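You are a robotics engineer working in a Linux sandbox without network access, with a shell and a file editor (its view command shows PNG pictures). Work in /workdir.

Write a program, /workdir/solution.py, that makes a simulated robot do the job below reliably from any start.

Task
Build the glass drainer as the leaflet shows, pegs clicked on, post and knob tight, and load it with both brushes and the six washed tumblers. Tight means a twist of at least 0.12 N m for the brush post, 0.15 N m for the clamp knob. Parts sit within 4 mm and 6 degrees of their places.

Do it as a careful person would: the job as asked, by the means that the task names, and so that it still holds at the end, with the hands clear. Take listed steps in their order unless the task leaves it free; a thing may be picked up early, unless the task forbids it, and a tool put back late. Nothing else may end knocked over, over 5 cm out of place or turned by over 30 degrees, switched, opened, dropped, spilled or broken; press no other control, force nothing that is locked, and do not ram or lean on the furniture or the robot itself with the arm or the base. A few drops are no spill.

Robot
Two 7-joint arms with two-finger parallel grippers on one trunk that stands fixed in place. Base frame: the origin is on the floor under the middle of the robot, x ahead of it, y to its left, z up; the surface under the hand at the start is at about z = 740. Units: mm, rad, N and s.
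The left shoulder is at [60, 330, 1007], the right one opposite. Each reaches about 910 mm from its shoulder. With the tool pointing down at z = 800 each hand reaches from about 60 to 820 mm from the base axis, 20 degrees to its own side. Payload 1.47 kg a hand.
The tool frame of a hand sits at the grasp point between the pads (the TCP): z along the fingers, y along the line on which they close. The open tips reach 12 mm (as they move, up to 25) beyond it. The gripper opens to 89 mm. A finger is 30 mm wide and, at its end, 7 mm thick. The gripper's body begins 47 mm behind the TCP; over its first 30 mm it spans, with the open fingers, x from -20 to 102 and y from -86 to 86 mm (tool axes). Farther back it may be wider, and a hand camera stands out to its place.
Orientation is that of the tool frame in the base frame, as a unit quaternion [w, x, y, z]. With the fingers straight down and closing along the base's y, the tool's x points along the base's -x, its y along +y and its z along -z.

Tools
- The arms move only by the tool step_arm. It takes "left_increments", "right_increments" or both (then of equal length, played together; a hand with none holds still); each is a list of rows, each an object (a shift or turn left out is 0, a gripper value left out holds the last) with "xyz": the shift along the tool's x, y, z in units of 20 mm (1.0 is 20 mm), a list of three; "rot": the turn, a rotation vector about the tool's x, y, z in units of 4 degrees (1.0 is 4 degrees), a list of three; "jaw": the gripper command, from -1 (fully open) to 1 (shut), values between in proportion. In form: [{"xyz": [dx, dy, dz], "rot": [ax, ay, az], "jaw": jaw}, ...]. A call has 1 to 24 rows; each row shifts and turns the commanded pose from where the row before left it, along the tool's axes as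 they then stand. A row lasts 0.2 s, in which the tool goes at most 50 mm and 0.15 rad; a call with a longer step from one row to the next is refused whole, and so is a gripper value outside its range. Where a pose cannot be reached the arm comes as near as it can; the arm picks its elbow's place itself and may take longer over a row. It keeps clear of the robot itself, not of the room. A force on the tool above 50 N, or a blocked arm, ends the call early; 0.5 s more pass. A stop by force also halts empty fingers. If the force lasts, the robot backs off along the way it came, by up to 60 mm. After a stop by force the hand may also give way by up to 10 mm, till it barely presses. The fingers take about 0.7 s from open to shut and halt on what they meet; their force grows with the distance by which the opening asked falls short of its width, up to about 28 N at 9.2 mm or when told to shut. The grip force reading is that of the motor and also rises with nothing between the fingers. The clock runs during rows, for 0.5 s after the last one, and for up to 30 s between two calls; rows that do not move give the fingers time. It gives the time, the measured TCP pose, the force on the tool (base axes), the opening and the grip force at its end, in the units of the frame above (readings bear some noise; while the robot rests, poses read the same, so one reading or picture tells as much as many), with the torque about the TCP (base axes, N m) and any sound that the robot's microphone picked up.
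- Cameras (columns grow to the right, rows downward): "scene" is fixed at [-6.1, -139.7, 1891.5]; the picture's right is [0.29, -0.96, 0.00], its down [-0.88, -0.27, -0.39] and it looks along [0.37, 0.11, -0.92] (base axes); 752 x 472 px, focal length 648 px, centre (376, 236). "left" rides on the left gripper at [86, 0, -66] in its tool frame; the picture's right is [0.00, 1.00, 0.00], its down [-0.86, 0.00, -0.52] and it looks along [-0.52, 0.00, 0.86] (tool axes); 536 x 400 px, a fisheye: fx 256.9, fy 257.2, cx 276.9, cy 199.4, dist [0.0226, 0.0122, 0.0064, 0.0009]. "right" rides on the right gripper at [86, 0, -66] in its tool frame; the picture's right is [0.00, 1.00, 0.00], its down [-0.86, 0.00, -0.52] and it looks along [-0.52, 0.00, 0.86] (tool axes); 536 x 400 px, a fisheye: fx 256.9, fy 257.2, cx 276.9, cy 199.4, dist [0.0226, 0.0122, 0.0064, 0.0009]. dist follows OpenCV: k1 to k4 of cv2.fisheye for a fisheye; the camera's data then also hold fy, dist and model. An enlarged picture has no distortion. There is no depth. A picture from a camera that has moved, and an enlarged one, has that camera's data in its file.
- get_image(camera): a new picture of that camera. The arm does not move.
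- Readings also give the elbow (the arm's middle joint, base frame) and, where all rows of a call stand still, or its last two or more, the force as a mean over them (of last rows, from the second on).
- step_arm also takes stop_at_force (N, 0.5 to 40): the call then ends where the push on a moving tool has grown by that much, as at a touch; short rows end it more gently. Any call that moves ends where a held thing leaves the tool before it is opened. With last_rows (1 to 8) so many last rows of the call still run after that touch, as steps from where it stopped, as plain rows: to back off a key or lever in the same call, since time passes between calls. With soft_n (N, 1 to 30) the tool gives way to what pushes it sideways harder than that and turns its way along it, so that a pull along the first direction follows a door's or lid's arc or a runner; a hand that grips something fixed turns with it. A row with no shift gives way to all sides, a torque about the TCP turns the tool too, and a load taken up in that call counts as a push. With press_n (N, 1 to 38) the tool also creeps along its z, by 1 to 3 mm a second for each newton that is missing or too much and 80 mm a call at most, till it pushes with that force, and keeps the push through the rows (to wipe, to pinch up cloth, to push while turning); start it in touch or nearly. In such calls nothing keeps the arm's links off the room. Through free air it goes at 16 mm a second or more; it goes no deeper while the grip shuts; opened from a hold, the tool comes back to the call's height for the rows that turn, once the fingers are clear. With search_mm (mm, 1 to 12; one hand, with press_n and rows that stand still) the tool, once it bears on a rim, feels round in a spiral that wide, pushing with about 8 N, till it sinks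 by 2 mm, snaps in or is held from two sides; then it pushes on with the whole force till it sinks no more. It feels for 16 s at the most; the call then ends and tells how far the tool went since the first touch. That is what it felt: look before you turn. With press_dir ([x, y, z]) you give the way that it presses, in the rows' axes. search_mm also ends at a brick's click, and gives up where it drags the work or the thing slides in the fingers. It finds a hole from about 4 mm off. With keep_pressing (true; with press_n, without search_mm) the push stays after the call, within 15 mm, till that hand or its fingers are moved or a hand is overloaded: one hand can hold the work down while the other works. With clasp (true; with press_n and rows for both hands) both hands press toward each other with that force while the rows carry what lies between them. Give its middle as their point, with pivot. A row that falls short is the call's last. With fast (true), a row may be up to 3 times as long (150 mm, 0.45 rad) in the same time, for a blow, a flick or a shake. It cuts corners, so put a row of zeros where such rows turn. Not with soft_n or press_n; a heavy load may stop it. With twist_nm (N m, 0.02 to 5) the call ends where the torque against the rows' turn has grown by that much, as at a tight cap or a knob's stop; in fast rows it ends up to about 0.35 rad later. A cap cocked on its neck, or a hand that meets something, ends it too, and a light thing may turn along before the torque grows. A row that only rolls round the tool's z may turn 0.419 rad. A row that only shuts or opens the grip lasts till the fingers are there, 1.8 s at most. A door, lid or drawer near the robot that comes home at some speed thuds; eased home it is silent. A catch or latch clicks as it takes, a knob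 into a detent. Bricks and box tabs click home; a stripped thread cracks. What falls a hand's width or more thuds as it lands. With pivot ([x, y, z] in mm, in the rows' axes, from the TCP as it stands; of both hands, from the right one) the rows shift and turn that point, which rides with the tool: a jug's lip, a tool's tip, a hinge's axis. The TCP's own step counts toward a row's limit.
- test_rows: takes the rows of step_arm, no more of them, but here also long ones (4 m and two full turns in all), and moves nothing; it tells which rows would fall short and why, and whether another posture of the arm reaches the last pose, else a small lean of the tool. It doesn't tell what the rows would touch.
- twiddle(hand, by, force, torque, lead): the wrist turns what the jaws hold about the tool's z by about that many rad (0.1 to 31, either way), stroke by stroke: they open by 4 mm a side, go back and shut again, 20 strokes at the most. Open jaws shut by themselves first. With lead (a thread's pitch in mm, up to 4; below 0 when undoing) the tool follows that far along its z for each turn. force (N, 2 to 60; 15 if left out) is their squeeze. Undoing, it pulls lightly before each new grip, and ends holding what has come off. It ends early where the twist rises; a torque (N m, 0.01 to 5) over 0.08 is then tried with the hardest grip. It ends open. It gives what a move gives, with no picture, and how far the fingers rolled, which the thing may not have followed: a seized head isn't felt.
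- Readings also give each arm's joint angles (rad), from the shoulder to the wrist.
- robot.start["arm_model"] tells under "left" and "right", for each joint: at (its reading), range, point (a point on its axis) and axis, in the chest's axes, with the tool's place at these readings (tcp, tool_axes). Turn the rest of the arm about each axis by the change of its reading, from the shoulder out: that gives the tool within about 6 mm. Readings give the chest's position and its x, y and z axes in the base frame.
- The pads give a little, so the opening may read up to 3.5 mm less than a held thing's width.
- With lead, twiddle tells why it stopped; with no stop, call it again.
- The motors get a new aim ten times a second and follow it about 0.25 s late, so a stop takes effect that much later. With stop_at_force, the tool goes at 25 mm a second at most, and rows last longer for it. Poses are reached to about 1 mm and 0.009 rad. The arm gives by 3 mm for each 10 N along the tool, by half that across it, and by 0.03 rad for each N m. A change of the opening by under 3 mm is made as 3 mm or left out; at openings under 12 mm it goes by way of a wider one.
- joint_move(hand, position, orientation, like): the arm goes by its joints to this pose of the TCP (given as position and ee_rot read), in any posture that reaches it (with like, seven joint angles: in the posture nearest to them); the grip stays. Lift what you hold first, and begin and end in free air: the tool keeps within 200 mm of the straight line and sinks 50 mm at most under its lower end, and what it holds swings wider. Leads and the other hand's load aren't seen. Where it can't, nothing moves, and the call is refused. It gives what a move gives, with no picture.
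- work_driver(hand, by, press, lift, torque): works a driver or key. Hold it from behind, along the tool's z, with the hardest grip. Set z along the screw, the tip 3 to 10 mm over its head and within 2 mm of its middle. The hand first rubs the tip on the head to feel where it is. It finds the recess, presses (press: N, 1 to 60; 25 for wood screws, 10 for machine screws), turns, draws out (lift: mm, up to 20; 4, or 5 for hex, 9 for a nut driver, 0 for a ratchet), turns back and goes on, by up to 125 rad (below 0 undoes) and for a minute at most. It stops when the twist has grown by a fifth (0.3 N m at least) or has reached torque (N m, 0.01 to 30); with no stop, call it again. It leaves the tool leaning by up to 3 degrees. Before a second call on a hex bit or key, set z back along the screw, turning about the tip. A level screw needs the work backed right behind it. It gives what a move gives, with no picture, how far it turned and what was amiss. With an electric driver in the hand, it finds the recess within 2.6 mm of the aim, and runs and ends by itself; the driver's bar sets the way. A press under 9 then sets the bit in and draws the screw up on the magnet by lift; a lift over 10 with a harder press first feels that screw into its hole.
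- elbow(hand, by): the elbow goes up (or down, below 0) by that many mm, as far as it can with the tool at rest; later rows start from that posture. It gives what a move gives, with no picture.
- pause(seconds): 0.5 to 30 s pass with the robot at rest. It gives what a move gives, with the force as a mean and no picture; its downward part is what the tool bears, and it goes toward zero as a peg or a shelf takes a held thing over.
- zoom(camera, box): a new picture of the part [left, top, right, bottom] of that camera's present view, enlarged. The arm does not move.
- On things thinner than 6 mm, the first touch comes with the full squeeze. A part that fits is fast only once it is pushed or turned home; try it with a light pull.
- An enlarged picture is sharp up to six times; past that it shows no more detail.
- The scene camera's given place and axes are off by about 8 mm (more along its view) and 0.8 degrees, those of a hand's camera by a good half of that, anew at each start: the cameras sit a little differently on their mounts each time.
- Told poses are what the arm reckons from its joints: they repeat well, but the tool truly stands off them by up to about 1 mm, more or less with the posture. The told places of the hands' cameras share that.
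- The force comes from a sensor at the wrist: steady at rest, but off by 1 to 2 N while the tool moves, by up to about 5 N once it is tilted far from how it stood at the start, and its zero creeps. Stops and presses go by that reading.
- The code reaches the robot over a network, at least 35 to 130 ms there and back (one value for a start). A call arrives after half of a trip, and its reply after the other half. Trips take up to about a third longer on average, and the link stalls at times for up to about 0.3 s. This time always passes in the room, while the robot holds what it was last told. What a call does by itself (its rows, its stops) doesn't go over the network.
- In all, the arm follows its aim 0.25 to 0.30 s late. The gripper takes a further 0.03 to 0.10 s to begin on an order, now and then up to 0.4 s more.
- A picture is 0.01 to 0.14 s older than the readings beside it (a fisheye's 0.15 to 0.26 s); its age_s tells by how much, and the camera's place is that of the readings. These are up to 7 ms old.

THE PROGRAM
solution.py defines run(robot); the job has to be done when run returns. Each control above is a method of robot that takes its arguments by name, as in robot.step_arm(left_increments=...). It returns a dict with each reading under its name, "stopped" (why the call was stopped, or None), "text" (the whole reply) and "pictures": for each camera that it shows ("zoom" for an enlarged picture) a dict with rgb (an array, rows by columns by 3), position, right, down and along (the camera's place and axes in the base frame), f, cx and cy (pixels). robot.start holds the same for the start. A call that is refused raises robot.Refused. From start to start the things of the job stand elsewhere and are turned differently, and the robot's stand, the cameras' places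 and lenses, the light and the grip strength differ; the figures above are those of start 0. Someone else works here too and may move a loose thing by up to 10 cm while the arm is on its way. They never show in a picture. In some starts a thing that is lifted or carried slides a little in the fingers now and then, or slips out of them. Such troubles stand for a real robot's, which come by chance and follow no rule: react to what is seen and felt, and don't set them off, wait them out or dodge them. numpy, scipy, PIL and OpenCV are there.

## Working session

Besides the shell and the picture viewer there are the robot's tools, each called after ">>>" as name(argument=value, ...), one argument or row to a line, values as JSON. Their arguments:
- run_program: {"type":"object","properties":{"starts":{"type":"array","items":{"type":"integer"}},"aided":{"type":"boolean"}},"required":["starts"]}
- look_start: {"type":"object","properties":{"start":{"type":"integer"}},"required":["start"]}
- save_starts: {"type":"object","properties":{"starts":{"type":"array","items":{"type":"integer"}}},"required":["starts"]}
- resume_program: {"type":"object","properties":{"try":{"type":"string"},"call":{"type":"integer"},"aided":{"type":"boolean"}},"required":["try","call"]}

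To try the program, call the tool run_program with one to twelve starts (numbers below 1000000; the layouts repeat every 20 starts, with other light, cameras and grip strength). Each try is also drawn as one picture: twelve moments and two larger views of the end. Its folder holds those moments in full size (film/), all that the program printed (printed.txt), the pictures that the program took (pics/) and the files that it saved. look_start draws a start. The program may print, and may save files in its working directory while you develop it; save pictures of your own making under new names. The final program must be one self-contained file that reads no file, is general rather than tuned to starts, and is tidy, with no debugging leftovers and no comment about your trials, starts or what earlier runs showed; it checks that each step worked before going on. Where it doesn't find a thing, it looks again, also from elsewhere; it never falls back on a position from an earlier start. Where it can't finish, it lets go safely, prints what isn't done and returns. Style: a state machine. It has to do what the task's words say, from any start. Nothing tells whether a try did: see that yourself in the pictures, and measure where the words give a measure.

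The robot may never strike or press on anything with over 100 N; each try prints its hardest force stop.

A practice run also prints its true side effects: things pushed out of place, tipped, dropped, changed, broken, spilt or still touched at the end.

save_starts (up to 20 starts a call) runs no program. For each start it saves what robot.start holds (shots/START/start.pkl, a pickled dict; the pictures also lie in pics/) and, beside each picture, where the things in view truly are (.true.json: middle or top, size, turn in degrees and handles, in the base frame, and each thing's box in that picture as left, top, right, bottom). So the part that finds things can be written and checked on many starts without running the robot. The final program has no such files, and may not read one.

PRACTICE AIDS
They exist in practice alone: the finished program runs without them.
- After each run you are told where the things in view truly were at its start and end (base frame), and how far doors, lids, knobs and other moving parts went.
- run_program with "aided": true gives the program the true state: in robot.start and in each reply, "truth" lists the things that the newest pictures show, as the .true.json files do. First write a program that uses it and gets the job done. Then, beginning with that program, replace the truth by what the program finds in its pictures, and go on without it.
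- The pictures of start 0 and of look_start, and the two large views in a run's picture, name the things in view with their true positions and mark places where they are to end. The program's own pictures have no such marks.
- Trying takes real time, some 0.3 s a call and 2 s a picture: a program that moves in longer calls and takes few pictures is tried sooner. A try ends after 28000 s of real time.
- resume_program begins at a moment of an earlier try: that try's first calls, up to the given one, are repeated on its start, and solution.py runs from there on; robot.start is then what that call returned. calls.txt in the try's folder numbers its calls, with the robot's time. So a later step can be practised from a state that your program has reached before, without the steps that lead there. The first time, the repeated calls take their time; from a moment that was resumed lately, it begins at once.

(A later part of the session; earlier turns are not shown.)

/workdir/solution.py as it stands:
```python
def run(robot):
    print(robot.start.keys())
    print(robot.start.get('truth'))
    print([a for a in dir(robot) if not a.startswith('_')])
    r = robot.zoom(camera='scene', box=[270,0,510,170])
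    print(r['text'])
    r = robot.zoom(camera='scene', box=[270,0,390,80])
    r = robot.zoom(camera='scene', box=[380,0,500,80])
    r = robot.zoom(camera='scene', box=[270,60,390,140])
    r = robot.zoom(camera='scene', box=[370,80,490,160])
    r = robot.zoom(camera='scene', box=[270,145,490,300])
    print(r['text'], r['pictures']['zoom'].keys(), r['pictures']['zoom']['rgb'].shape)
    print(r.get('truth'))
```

View /workdir/tmp/m1.png

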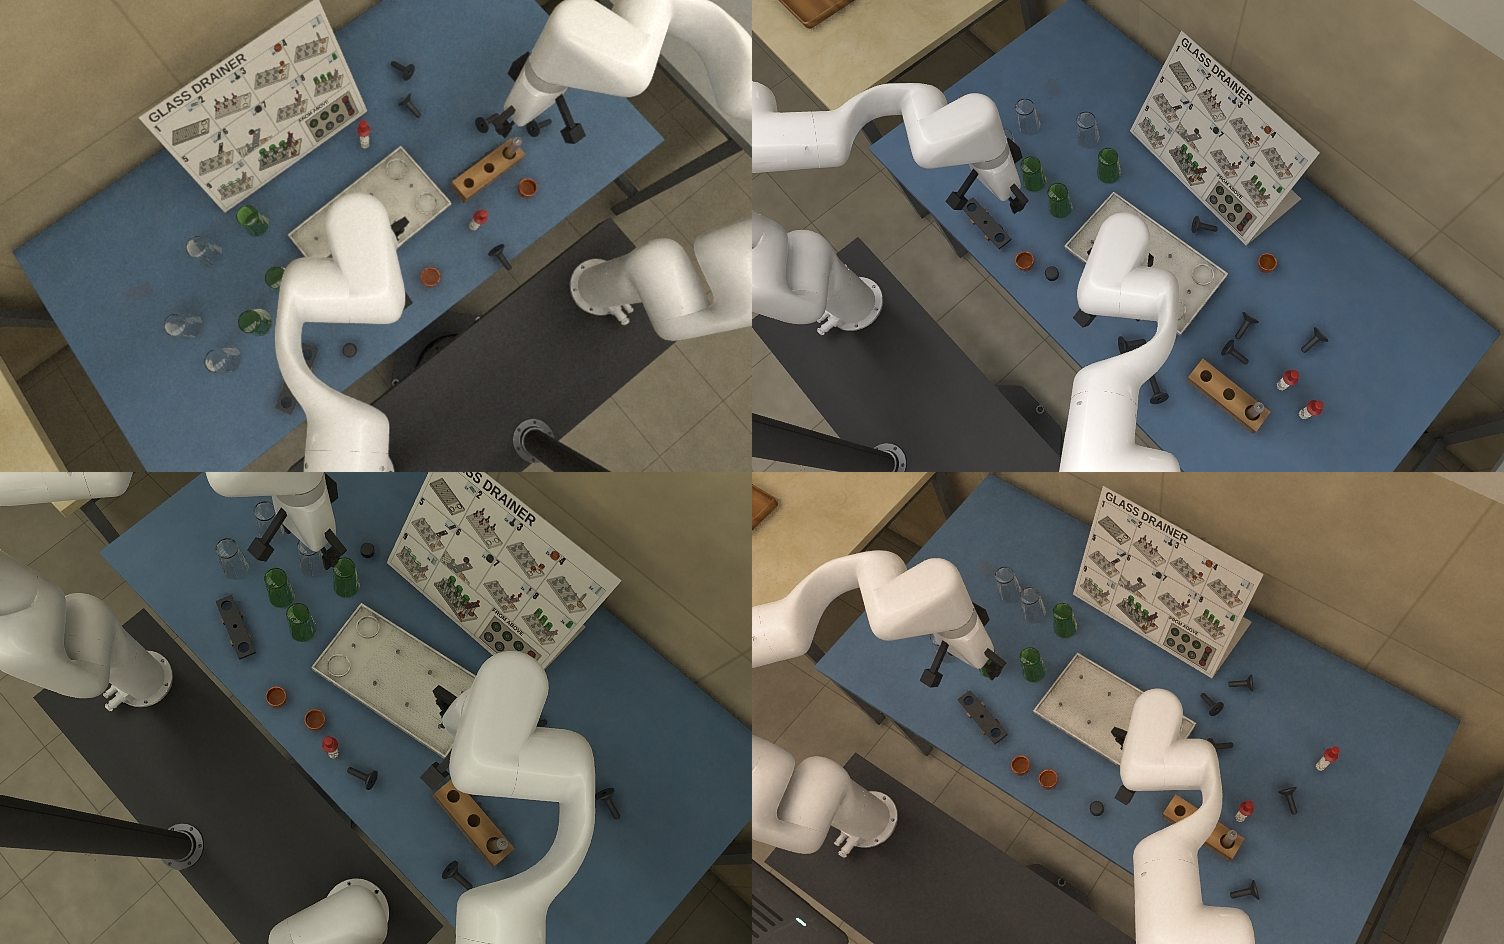

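View /workdir/runs/003_start0/film.png

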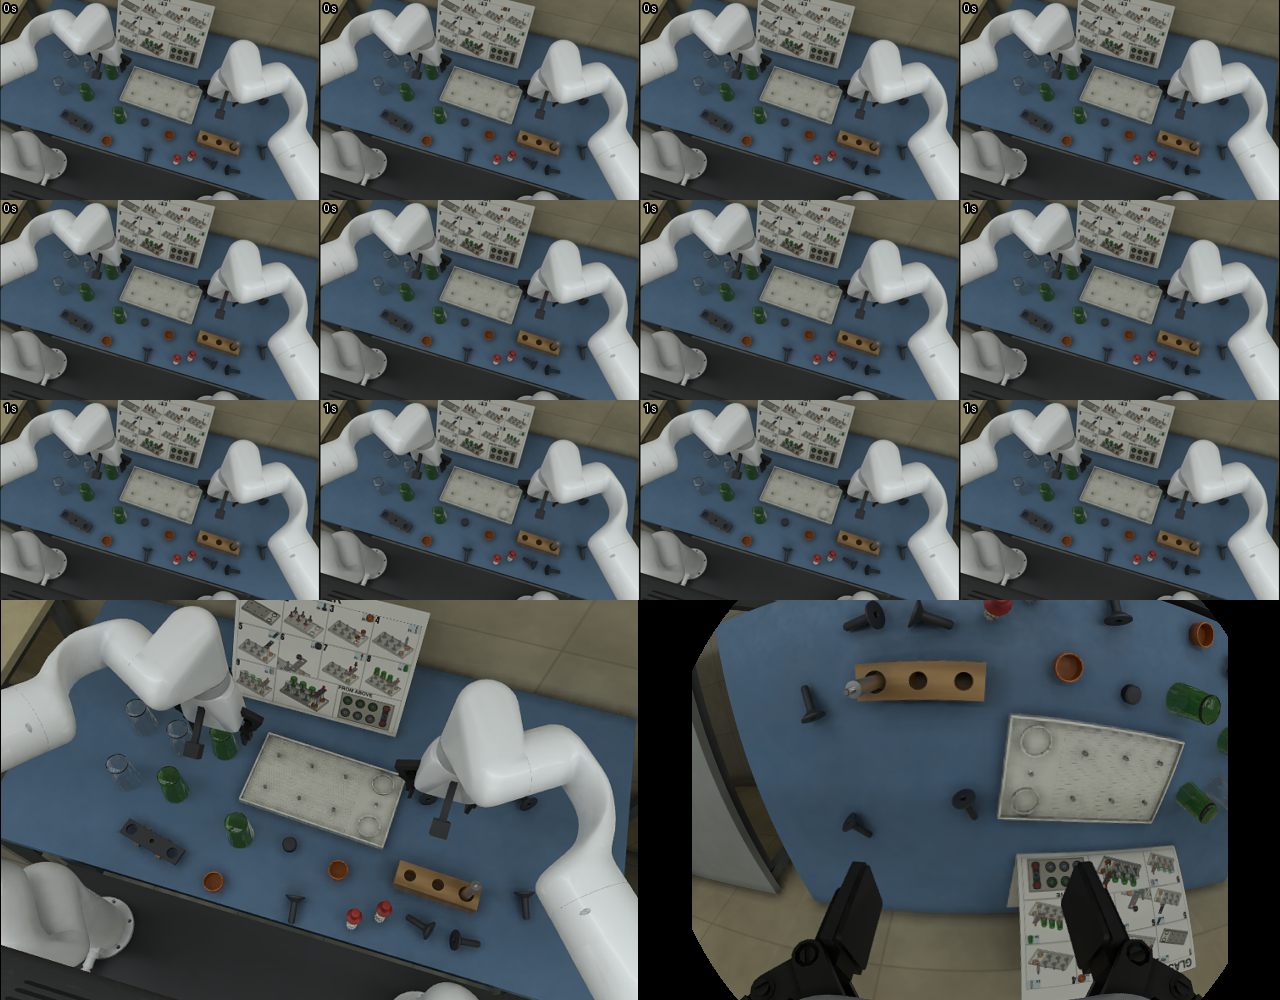

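View /workdir/runs/003_start0/pics/001_zoom.png

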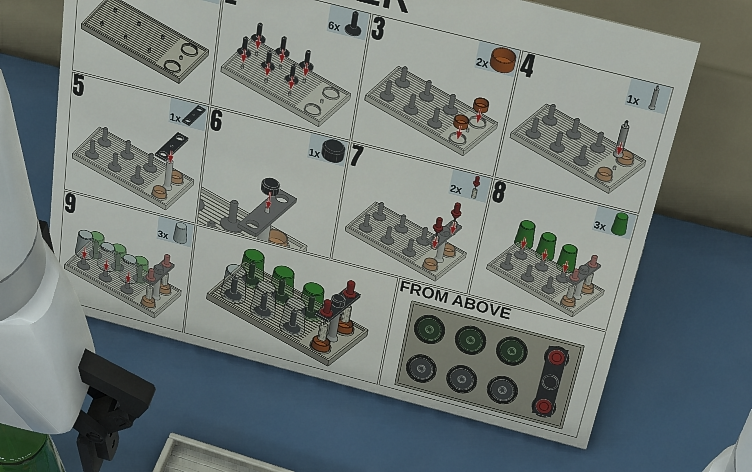

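View /workdir/runs/003_start0/pics/002_zoom.png

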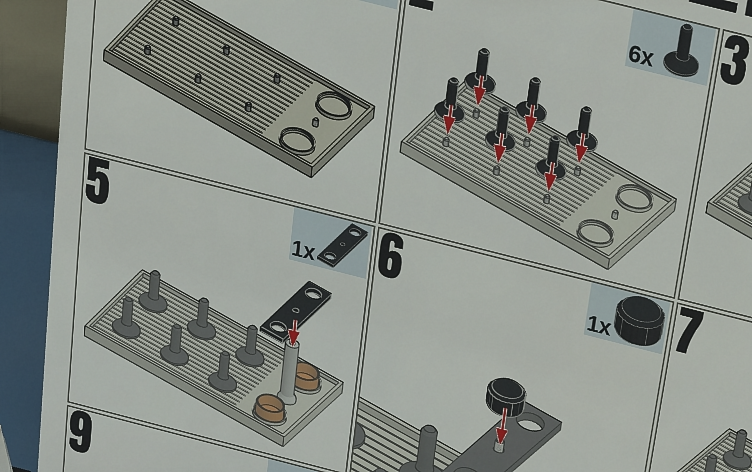

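View /workdir/runs/003_start0/pics/003_zoom.png

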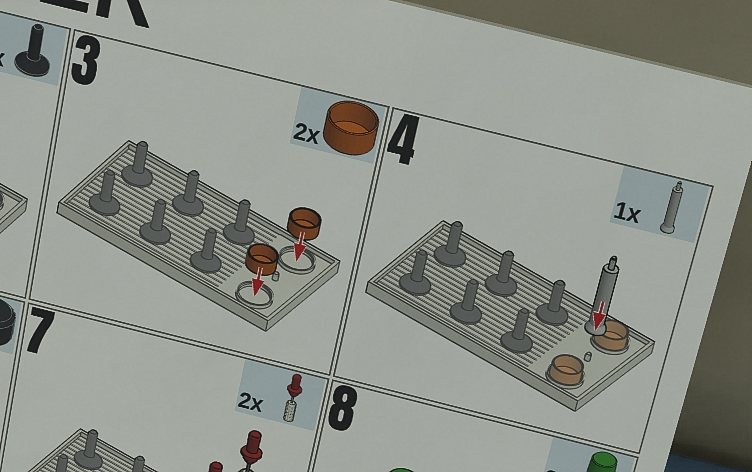

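View /workdir/runs/003_start0/pics/004_zoom.png

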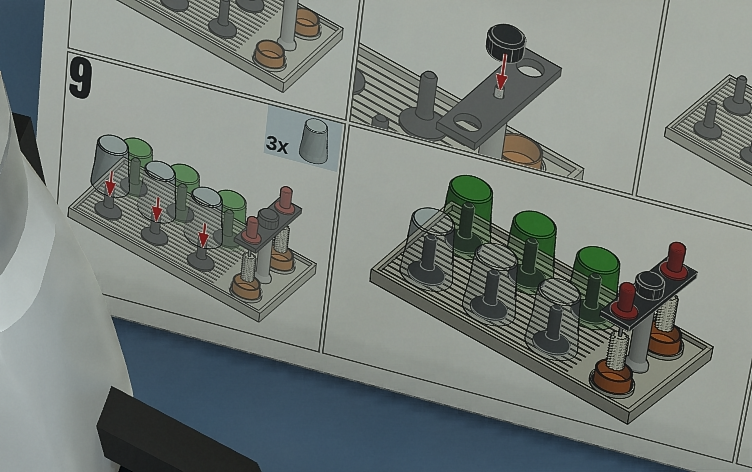

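View /workdir/runs/003_start0/pics/005_zoom.png

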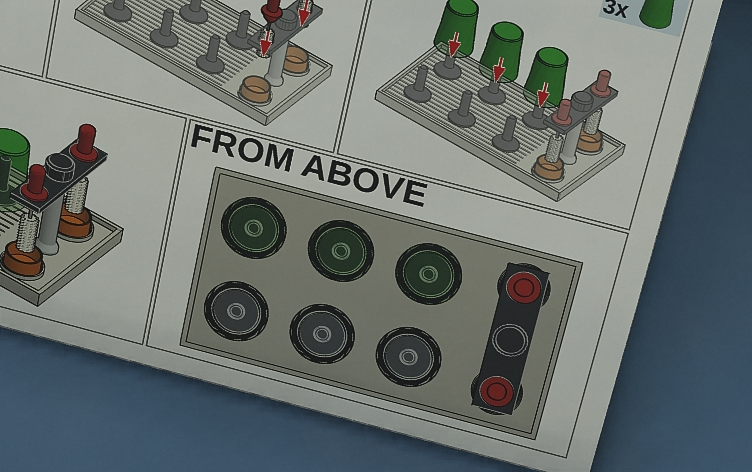

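View /workdir/runs/003_start0/pics/006_zoom.png

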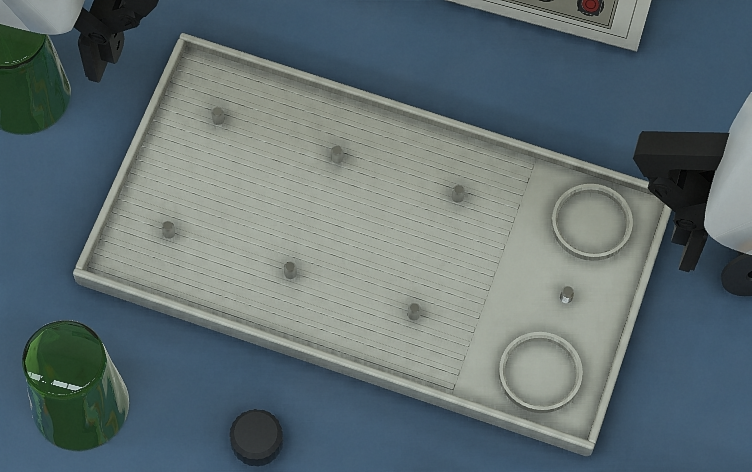

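View /workdir/tmp/m2.png

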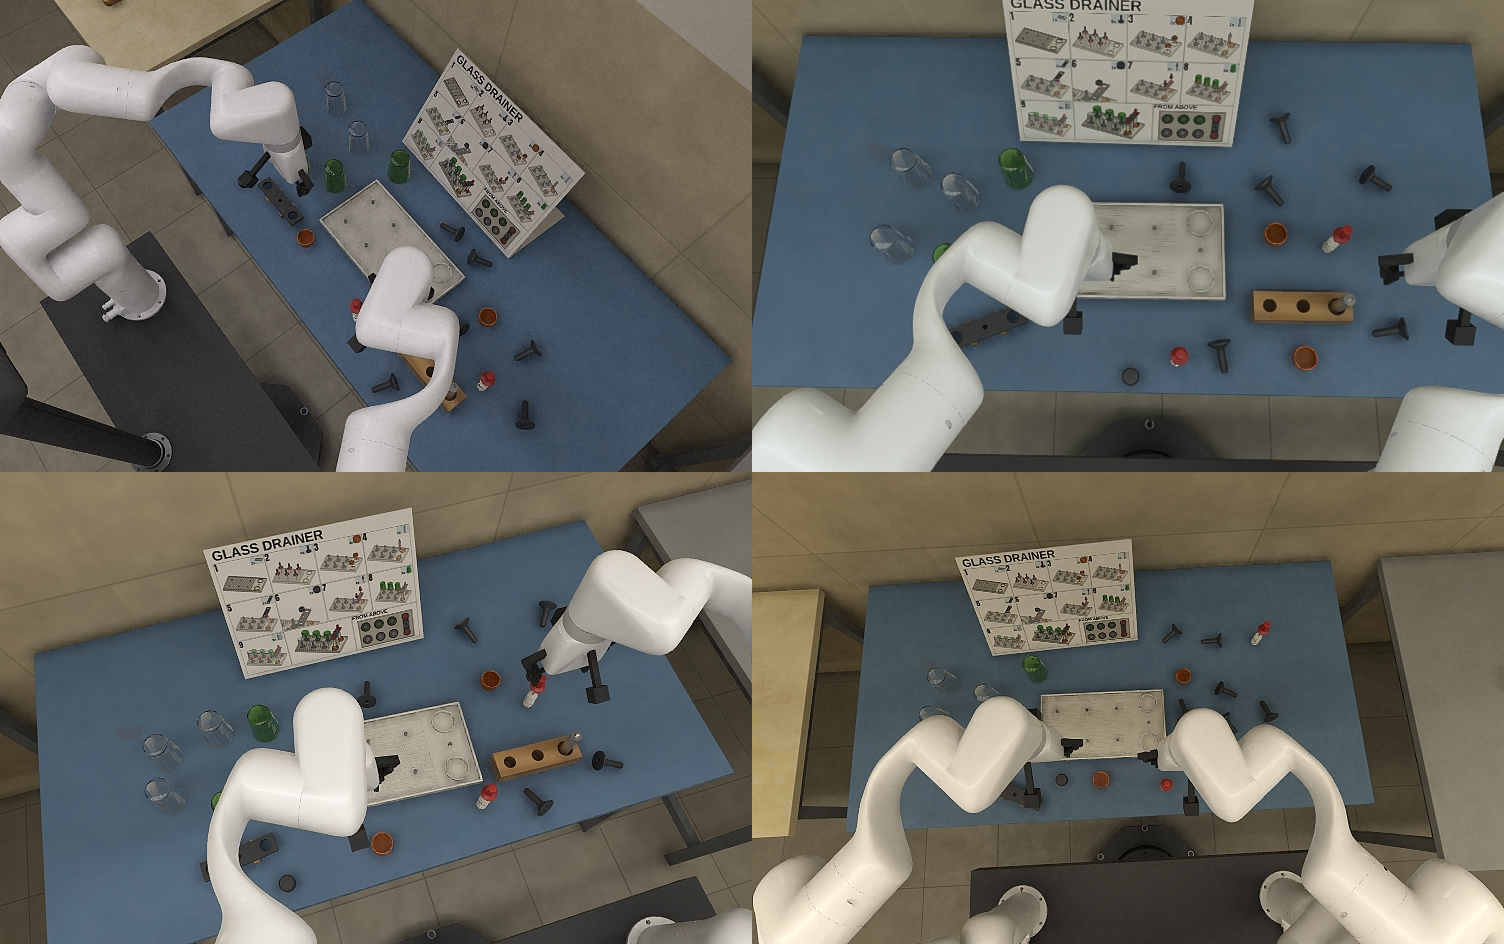

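View /workdir/tmp/m3.png

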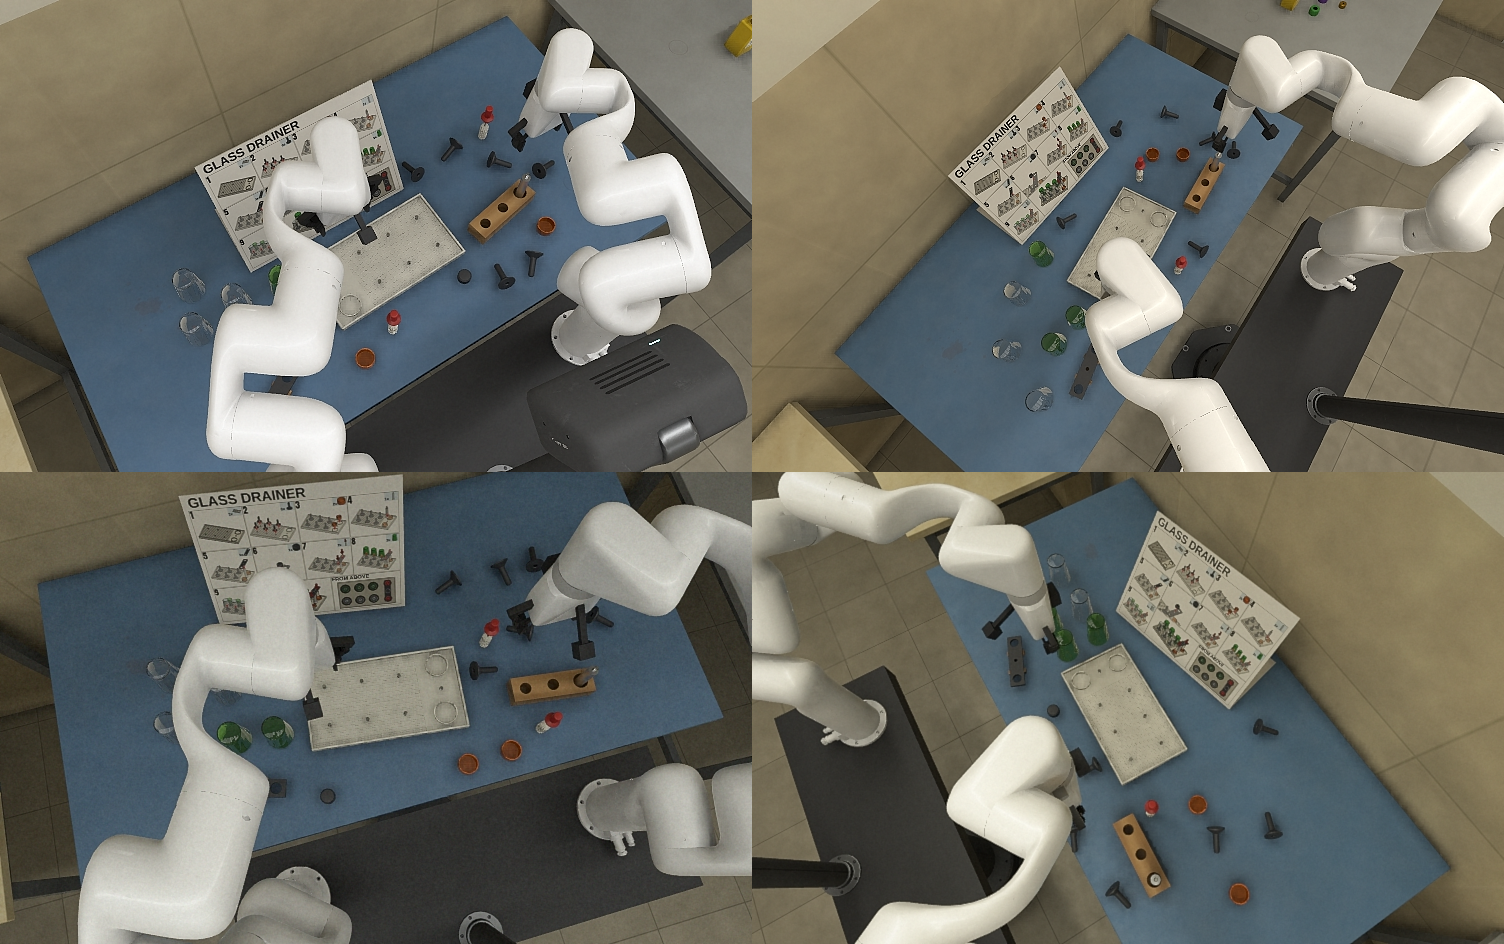

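View /workdir/tmp/m4.png

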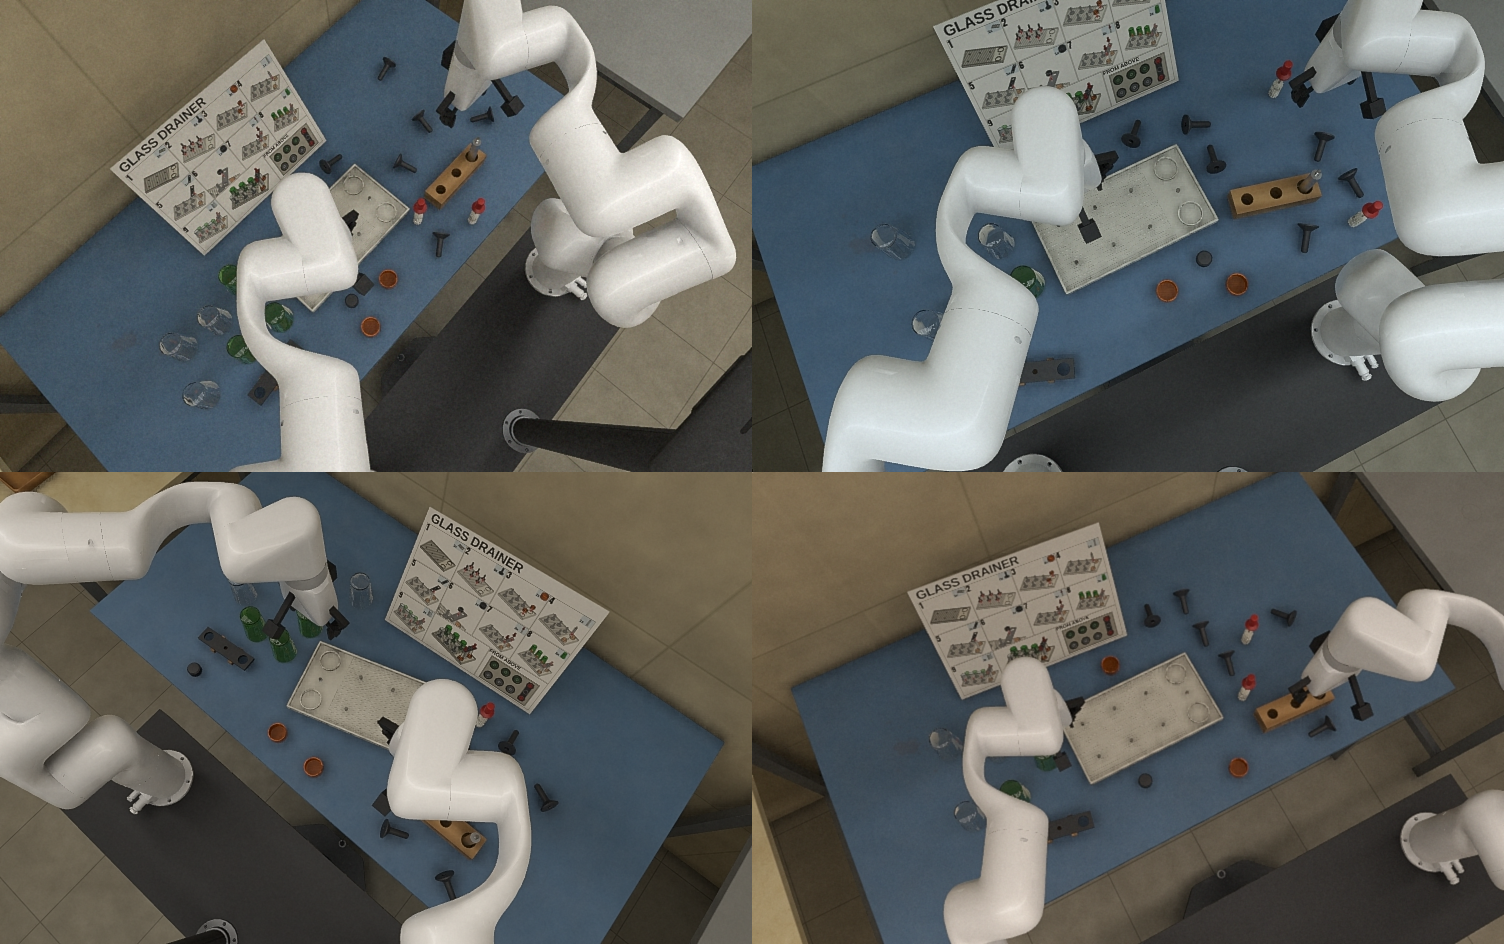

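```bash
cd /workdir; mkdir -p dev; cat > dev/base0.py <<'EOF'
import pickle, time, os, sys
import numpy as np, cv2
from scipy.spatial.transform import Rotation as Rot
np.set_printoptions(precision=2, suppress=True, linewidth=170)
DEG=np.pi/180
def rv(v): return Rot.from_rotvec(v).as_matrix()
def down(yaw=0): return rv([0,0,yaw])@np.diag([-1.,1,-1])
class X:
    def __init__(s, robot):
        s.robot=robot; s.r=robot.start; s.log=[]; s.n=0
    def call(s,name,**k):
        t=time.time()
        r=getattr(s.robot,name)(**k); s.n+=1
        if 'left_position' in r: s.r=r
        s.log.append((name,k,r,dict((a,b) for a,b in s.r.items() if a!='pictures')))
        s.dt=time.time()-t
        return r
    def pose(s,h):
        q=s.r[h+'_ee_rot']
        return np.array(s.r[h+'_position']), Rot.from_quat([q[1],q[2],q[3],q[0]]).as_matrix()
    def rows(s,p0,R0,p1,R1,step=40,astep=0.14,jaw=None):
        w=Rot.from_matrix(R0.T@R1).as_rotvec()
        n=max(1,int(np.ceil(max(np.linalg.norm(p1-p0)/step,np.linalg.norm(w)/astep))))
        out=[]
        for i in range(n):
            R=R0@rv(w*i/n)
            d={'xyz':(R.T@(p1-p0)/n/20).tolist(),'rot':(w/n/(4*DEG)).tolist()}
            if jaw is not None: d['jaw']=jaw
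            out.append(d)
        return out
    def go(s,h,p=None,R=None,jaw=None,step=40,astep=0.14,still=0,show=True,**k):
        p0,R0=s.pose(h)
        p=p0 if p is None else np.array(p,float); R=R0 if R is None else R
        rows=s.rows(p0,R0,p,R,step,astep,jaw)+[{}]*still
        for i in range(0,len(rows),24):
            r=s.call('step_arm',**{h+'_increments':rows[i:i+24]},**k)
            if r['stopped']: break
        p1,R1=s.pose(h)
        if show: print(s.n,h,'go',p,'err',p1-p,Rot.from_matrix(R1@R.T).as_rotvec()/DEG,'w',r[h+'_width'],'F',r[h+'_ft_force'],'stop',r['stopped'],'t',r['time'],'rt %.1f'%s.dt,list(r['pictures'].keys()))
        return r
    def save(s,name='log.pkl'):
        pickle.dump((s.robot.start,s.log),open(name,'wb'))
EOF
cat > dev/e1.py <<'EOF'
def run(robot):
    x=X(robot)
    print(os.getcwd(), os.listdir('.'), os.path.exists('/workdir'))
    r=x.go('right',[420,-100,1000],down(0))
    print(r['text'])
    r=x.go('right',[420,-100,1000],down(0))
    r=x.go('right',[420,-100,1000],down(0))
    r=x.call('get_image',camera='right'); print(r['text'], r.keys(), x.dt)
    r=x.go('left',[350,400,1050],down(0))
    r=x.go('right',[420,-100,900],down(0))
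    r=x.call('get_image',camera='right')
    r=x.call('zoom',camera='right',box=[134,100,402,300]); print(r['text'], x.dt, {k:(v if k!='rgb' else v.shape) for k,v in r['pictures']['zoom'].items()})
    r=x.call('zoom',camera='right',box=[0,0,536,400]); print(r['text'], x.dt, {k:(v if k!='rgb' else v.shape) for k,v in r['pictures']['zoom'].items()})
    r=x.call('zoom',camera='right',box=[50,30,150,130]); print(r['text'], x.dt, {k:(v if k!='rgb' else v.shape) for k,v in r['pictures']['zoom'].items()})
    r=x.call('pause',seconds=1); print(r['text'])
    r=x.call('test_rows',right_increments=[{'xyz':[-30,0,0]}]); print(r)
    x.save()
EOF
cat dev/base0.py dev/e1.py > solution.py
```

```text
(no output)
```

>>> run_program(
  starts=[0],
)

```text
start 0: the program ran to its end; ended at 8 s after 12 calls; force stops 0; side effects: none; picture: runs/004_start0/film.png
truly, at the start (base frame, mm): 
truly, at the end (base frame, mm): 
9 F [0.0, 0.0, 0.0] stop None t 2.3 rt 0.7 []
3 right go [ 420. -100. 1000.] err [0.3 0.4 0.2] [ 0.11  0.   -0.23] w 88.9 F [0.2, 0.0, -0.2] stop None t 3.1 rt 0.7 []
taken dict_keys(['stopped', 'text', 'taken', 'pictures']) 1.6089332103729248
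5 left go [ 350.  400. 1050.] err [-0.7  0.6 -0.9] [-0.11  0.   -0.11] w 88.9 F [0.2, -0.4, -0.1] stop None t 5.2 rt 1.9 []
6 right go [ 420. -100.  900.] err [ 0.2 -0.5  0.7] [-0.23 -0.11  0.34] w 88.9 F [0.0, 0.0, 0.2] stop None t 6.3 rt 1.9 []
1.73 times; it has an f, cx and cy of its own 1.6756746768951416 {'position': array([ 332.7, -101.3,  965.9]), 'right': array([-0.01,  1.  , -0.  ]), 'down': array([0.85, 0.01, 0.52]), 'along': array([ 0.52,  0.  , -0.85]), 'f': 445.2, 'cx': 289.1, 'cy': 266.5, 'age_s': 0.206, 'rgb': (536, 536, 3)}
0.49 times; it has an f, cx and cy of its own 1.5658674240112305 {'position': array([ 332.7, -101.3,  965.9]), 'right': array([-0.01,  1.  , -0.  ]), 'down': array([0.85, 0.01, 0.52]), 'along': array([ 0.52,  0.  , -0.85]), 'f': 125.0, 'cx': 267.8, 'cy': 267.8, 'age_s': 0.193, 'rgb': (536, 536, 3)}
2.46 times; it has an f, cx and cy of its own 1.210575819015503 {'position': array([ 332.7, -101.3,  965.8]), 'right': array([-0.01,  1.  , -0.  ]), 'down': array([0.85, 0.01, 0.52]), 'along': array([ 0.52,  0.  , -0.85]), 'f': 631.3, 'cx': 881.6, 'cy': 691.1, 'age_s': 0.196, 'rgb': (536, 536, 3)}
time: 8.3
left_position: [349.7, 400.2, 1049.3]
left_ee_rot: [-0.001, 0.001, 1.0, 0.001]
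left_ft_force: [0.4, 0.0, 0.2]
left_mean force: [0.36, 0.02, 0.17]
left_moment: [0.0, 0.05, 0.0]
left_width: 88.9
left_gripper_force: 0.0
left_joint angles: [0.686, -0.829, -0.62, 2.33, -0.443, 1.543, -2.892]
left_elbow: [-64.9, 471.9, 1237.1]
right_position: [420.2, -100.2, 900.2]
right_ee_rot: [0.002, -0.003, 1.0, -0.001]
right_ft_force: [0.0, 0.0, 0.1]
right_mean force: [0.08, 0.02, 0.04]
right_moment: [0.0, 0.01, 0.0]
right_width: 88.9
right_gripper_force: 0.0
right_joint angles: [1.244, -0.072, -0.668, 2.307, -0.061, 0.888, -2.532]
right_elbow: [96.9, -320.8, 1301.9]
chest position: [0.1, -0.1, 1007.0]
chest axes: [[1.0, 0.0, 0.0], [0.0, 1.0, 0.0], [0.0, 0.0, 1.0]]
{'stopped': None, 'text': 'right hand would fall short: row 1 (row 1: the arm is stretched; short by 289.0 mm and 0.0 rad; no clear posture reaches the last pose from here)', 'right hand would fall short': 'row 1 (row 1: the arm is stretched; short by 289.0 mm and 0.0 rad; no clear posture reaches the last pose from here)', 'pictures': {}}
```

```bash
cd /workdir; cat runs/004_start0/printed.txt; ls runs/004_start0 runs/004_start0/pics; python3 -c "
import cv2, numpy as np, glob
fs=sorted(glob.glob('runs/004_start0/pics/00[1-9]*.png')+glob.glob('runs/004_start0/pics/01*.png'))
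print(fs)
ims=[cv2.imread(f) for f in fs]
ims=[cv2.copyMakeBorder(i,0,536-i.shape[0],0,0,0) for i in ims]
ims+= [ims[0]*0]*(6-len(ims))
cv2.imwrite('tmp/a.png',np.vstack([np.hstack(ims[:3]),np.hstack(ims[3:6])]))
"
```

```text
/workdir/runs/004_start0 ['.link', 'solution.py', 'printed.txt', 'pics'] True
1 right go [ 420. -100. 1000.] err [ 0.4 -0.5  0.7] [ 0.    0.   -0.23] w 88.9 F [0.3, -0.3, 0.0] stop None t 1.5 rt 1.4 []
time: 1.5
left_position: [432.1, 165.5, 1018.2]
left_ee_rot: [0.002, 0.002, 1.0, 0.004]
left_ft_force: [0.2, 0.1, -0.1]
left_moment: [-0.02, 0.03, -0.01]
left_width: 88.9
left_gripper_force: 0.0
left_joint angles: [0.895, -0.265, -0.426, 2.143, -0.124, 1.243, -2.623]
left_elbow: [58.0, 367.0, 1301.9]
right_position: [420.4, -100.5, 1000.7]
right_ee_rot: [0.0, 0.002, 1.0, 0.0]
right_ft_force: [0.3, -0.3, 0.0]
right_moment: [0.05, 0.03, -0.01]
right_width: 88.9
right_gripper_force: 0.1
right_joint angles: [1.265, -0.204, -0.648, 2.115, -0.133, 1.194, -2.459]
right_elbow: [85.1, -356.9, 1302.1]
right joints allow a turn about the tool's z of: [5.585, -1.396]
chest position: [0.1, -0.2, 1007.0]
chest axes: [[1.0, 0.0001, 0.0], [-0.0001, 1.0, 0.0001], [0.0, -0.0001, 1.0]]
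2 right go [ 420. -100. 1000.] err [-0.8  0.2 -1.1] [0.   0.   0.34] w 88.9 F [0.0, 0.0, 0.0] stop None t 2.3 rt 0.7 []
3 right go [ 420. -100. 1000.] err [0.3 0.4 0.2] [ 0.11  0.   -0.23] w 88.9 F [0.2, 0.0, -0.2] stop None t 3.1 rt 0.7 []
taken dict_keys(['stopped', 'text', 'taken', 'pictures']) 1.6089332103729248
5 left go [ 350.  400. 1050.] err [-0.7  0.6 -0.9] [-0.11  0.   -0.11] w 88.9 F [0.2, -0.4, -0.1] stop None t 5.2 rt 1.9 []
6 right go [ 420. -100.  900.] err [ 0.2 -0.5  0.7] [-0.23 -0.11  0.34] w 88.9 F [0.0, 0.0, 0.2] stop None t 6.3 rt 1.9 []
1.73 times; it has an f, cx and cy of its own 1.6756746768951416 {'position': array([ 332.7, -101.3,  965.9]), 'right': array([-0.01,  1.  , -0.  ]), 'down': array([0.85, 0.01, 0.52]), 'along': array([ 0.52,  0.  , -0.85]), 'f': 445.2, 'cx': 289.1, 'cy': 266.5, 'age_s': 0.206, 'rgb': (536, 536, 3)}
0.49 times; it has an f, cx and cy of its own 1.5658674240112305 {'position': array([ 332.7, -101.3,  965.9]), 'right': array([-0.01,  1.  , -0.  ]), 'down': array([0.85, 0.01, 0.52]), 'along': array([ 0.52,  0.  , -0.85]), 'f': 125.0, 'cx': 267.8, 'cy': 267.8, 'age_s': 0.193, 'rgb': (536, 536, 3)}
2.46 times; it has an f, cx and cy of its own 1.210575819015503 {'position': array([ 332.7, -101.3,  965.8]), 'right': array([-0.01,  1.  , -0.  ]), 'down': array([0.85, 0.01, 0.52]), 'along': array([ 0.52,  0.  , -0.85]), 'f': 631.3, 'cx': 881.6, 'cy': 691.1, 'age_s': 0.196, 'rgb': (536, 536, 3)}
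time: 8.3
left_position: [349.7, 400.2, 1049.3]
left_ee_rot: [-0.001, 0.001, 1.0, 0.001]
left_ft_force: [0.4, 0.0, 0.2]
left_mean force: [0.36, 0.02, 0.17]
left_moment: [0.0, 0.05, 0.0]
left_width: 88.9
left_gripper_force: 0.0
left_joint angles: [0.686, -0.829, -0.62, 2.33, -0.443, 1.543, -2.892]
left_elbow: [-64.9, 471.9, 1237.1]
right_position: [420.2, -100.2, 900.2]
right_ee_rot: [0.002, -0.003, 1.0, -0.001]
right_ft_force: [0.0, 0.0, 0.1]
right_mean force: [0.08, 0.02, 0.04]
right_moment: [0.0, 0.01, 0.0]
right_width: 88.9
right_gripper_force: 0.0
right_joint angles: [1.244, -0.072, -0.668, 2.307, -0.061, 0.888, -2.532]
right_elbow: [96.9, -320.8, 1301.9]
chest position: [0.1, -0.1, 1007.0]
chest axes: [[1.0, 0.0, 0.0], [0.0, 1.0, 0.0], [0.0, 0.0, 1.0]]
{'stopped': None, 'text': 'right hand would fall short: row 1 (row 1: the arm is stretched; short by 289.0 mm and 0.0 rad; no clear posture reaches the last pose from here)', 'right hand would fall short': 'row 1 (row 1: the arm is stretched; short by 289.0 mm and 0.0 rad; no clear posture reaches the last pose from here)', 'pictures': {}}
runs/004_start0:
calls.txt
film
film.png
log.pkl
pics
printed.txt
solution.py

runs/004_start0/pics:
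000_left.json
000_left.png
000_right.json
000_right.png
000_scene.json
000_scene.png
004_right.json
004_right.png
008_right.json
008_right.png
009_zoom.json
009_zoom.png
010_zoom.json
010_zoom.png
011_zoom.json
011_zoom.png
['runs/004_start0/pics/004_right.png', 'runs/004_start0/pics/008_right.png', 'runs/004_start0/pics/009_zoom.png', 'runs/004_start0/pics/010_zoom.png', 'runs/004_start0/pics/011_zoom.png']
```

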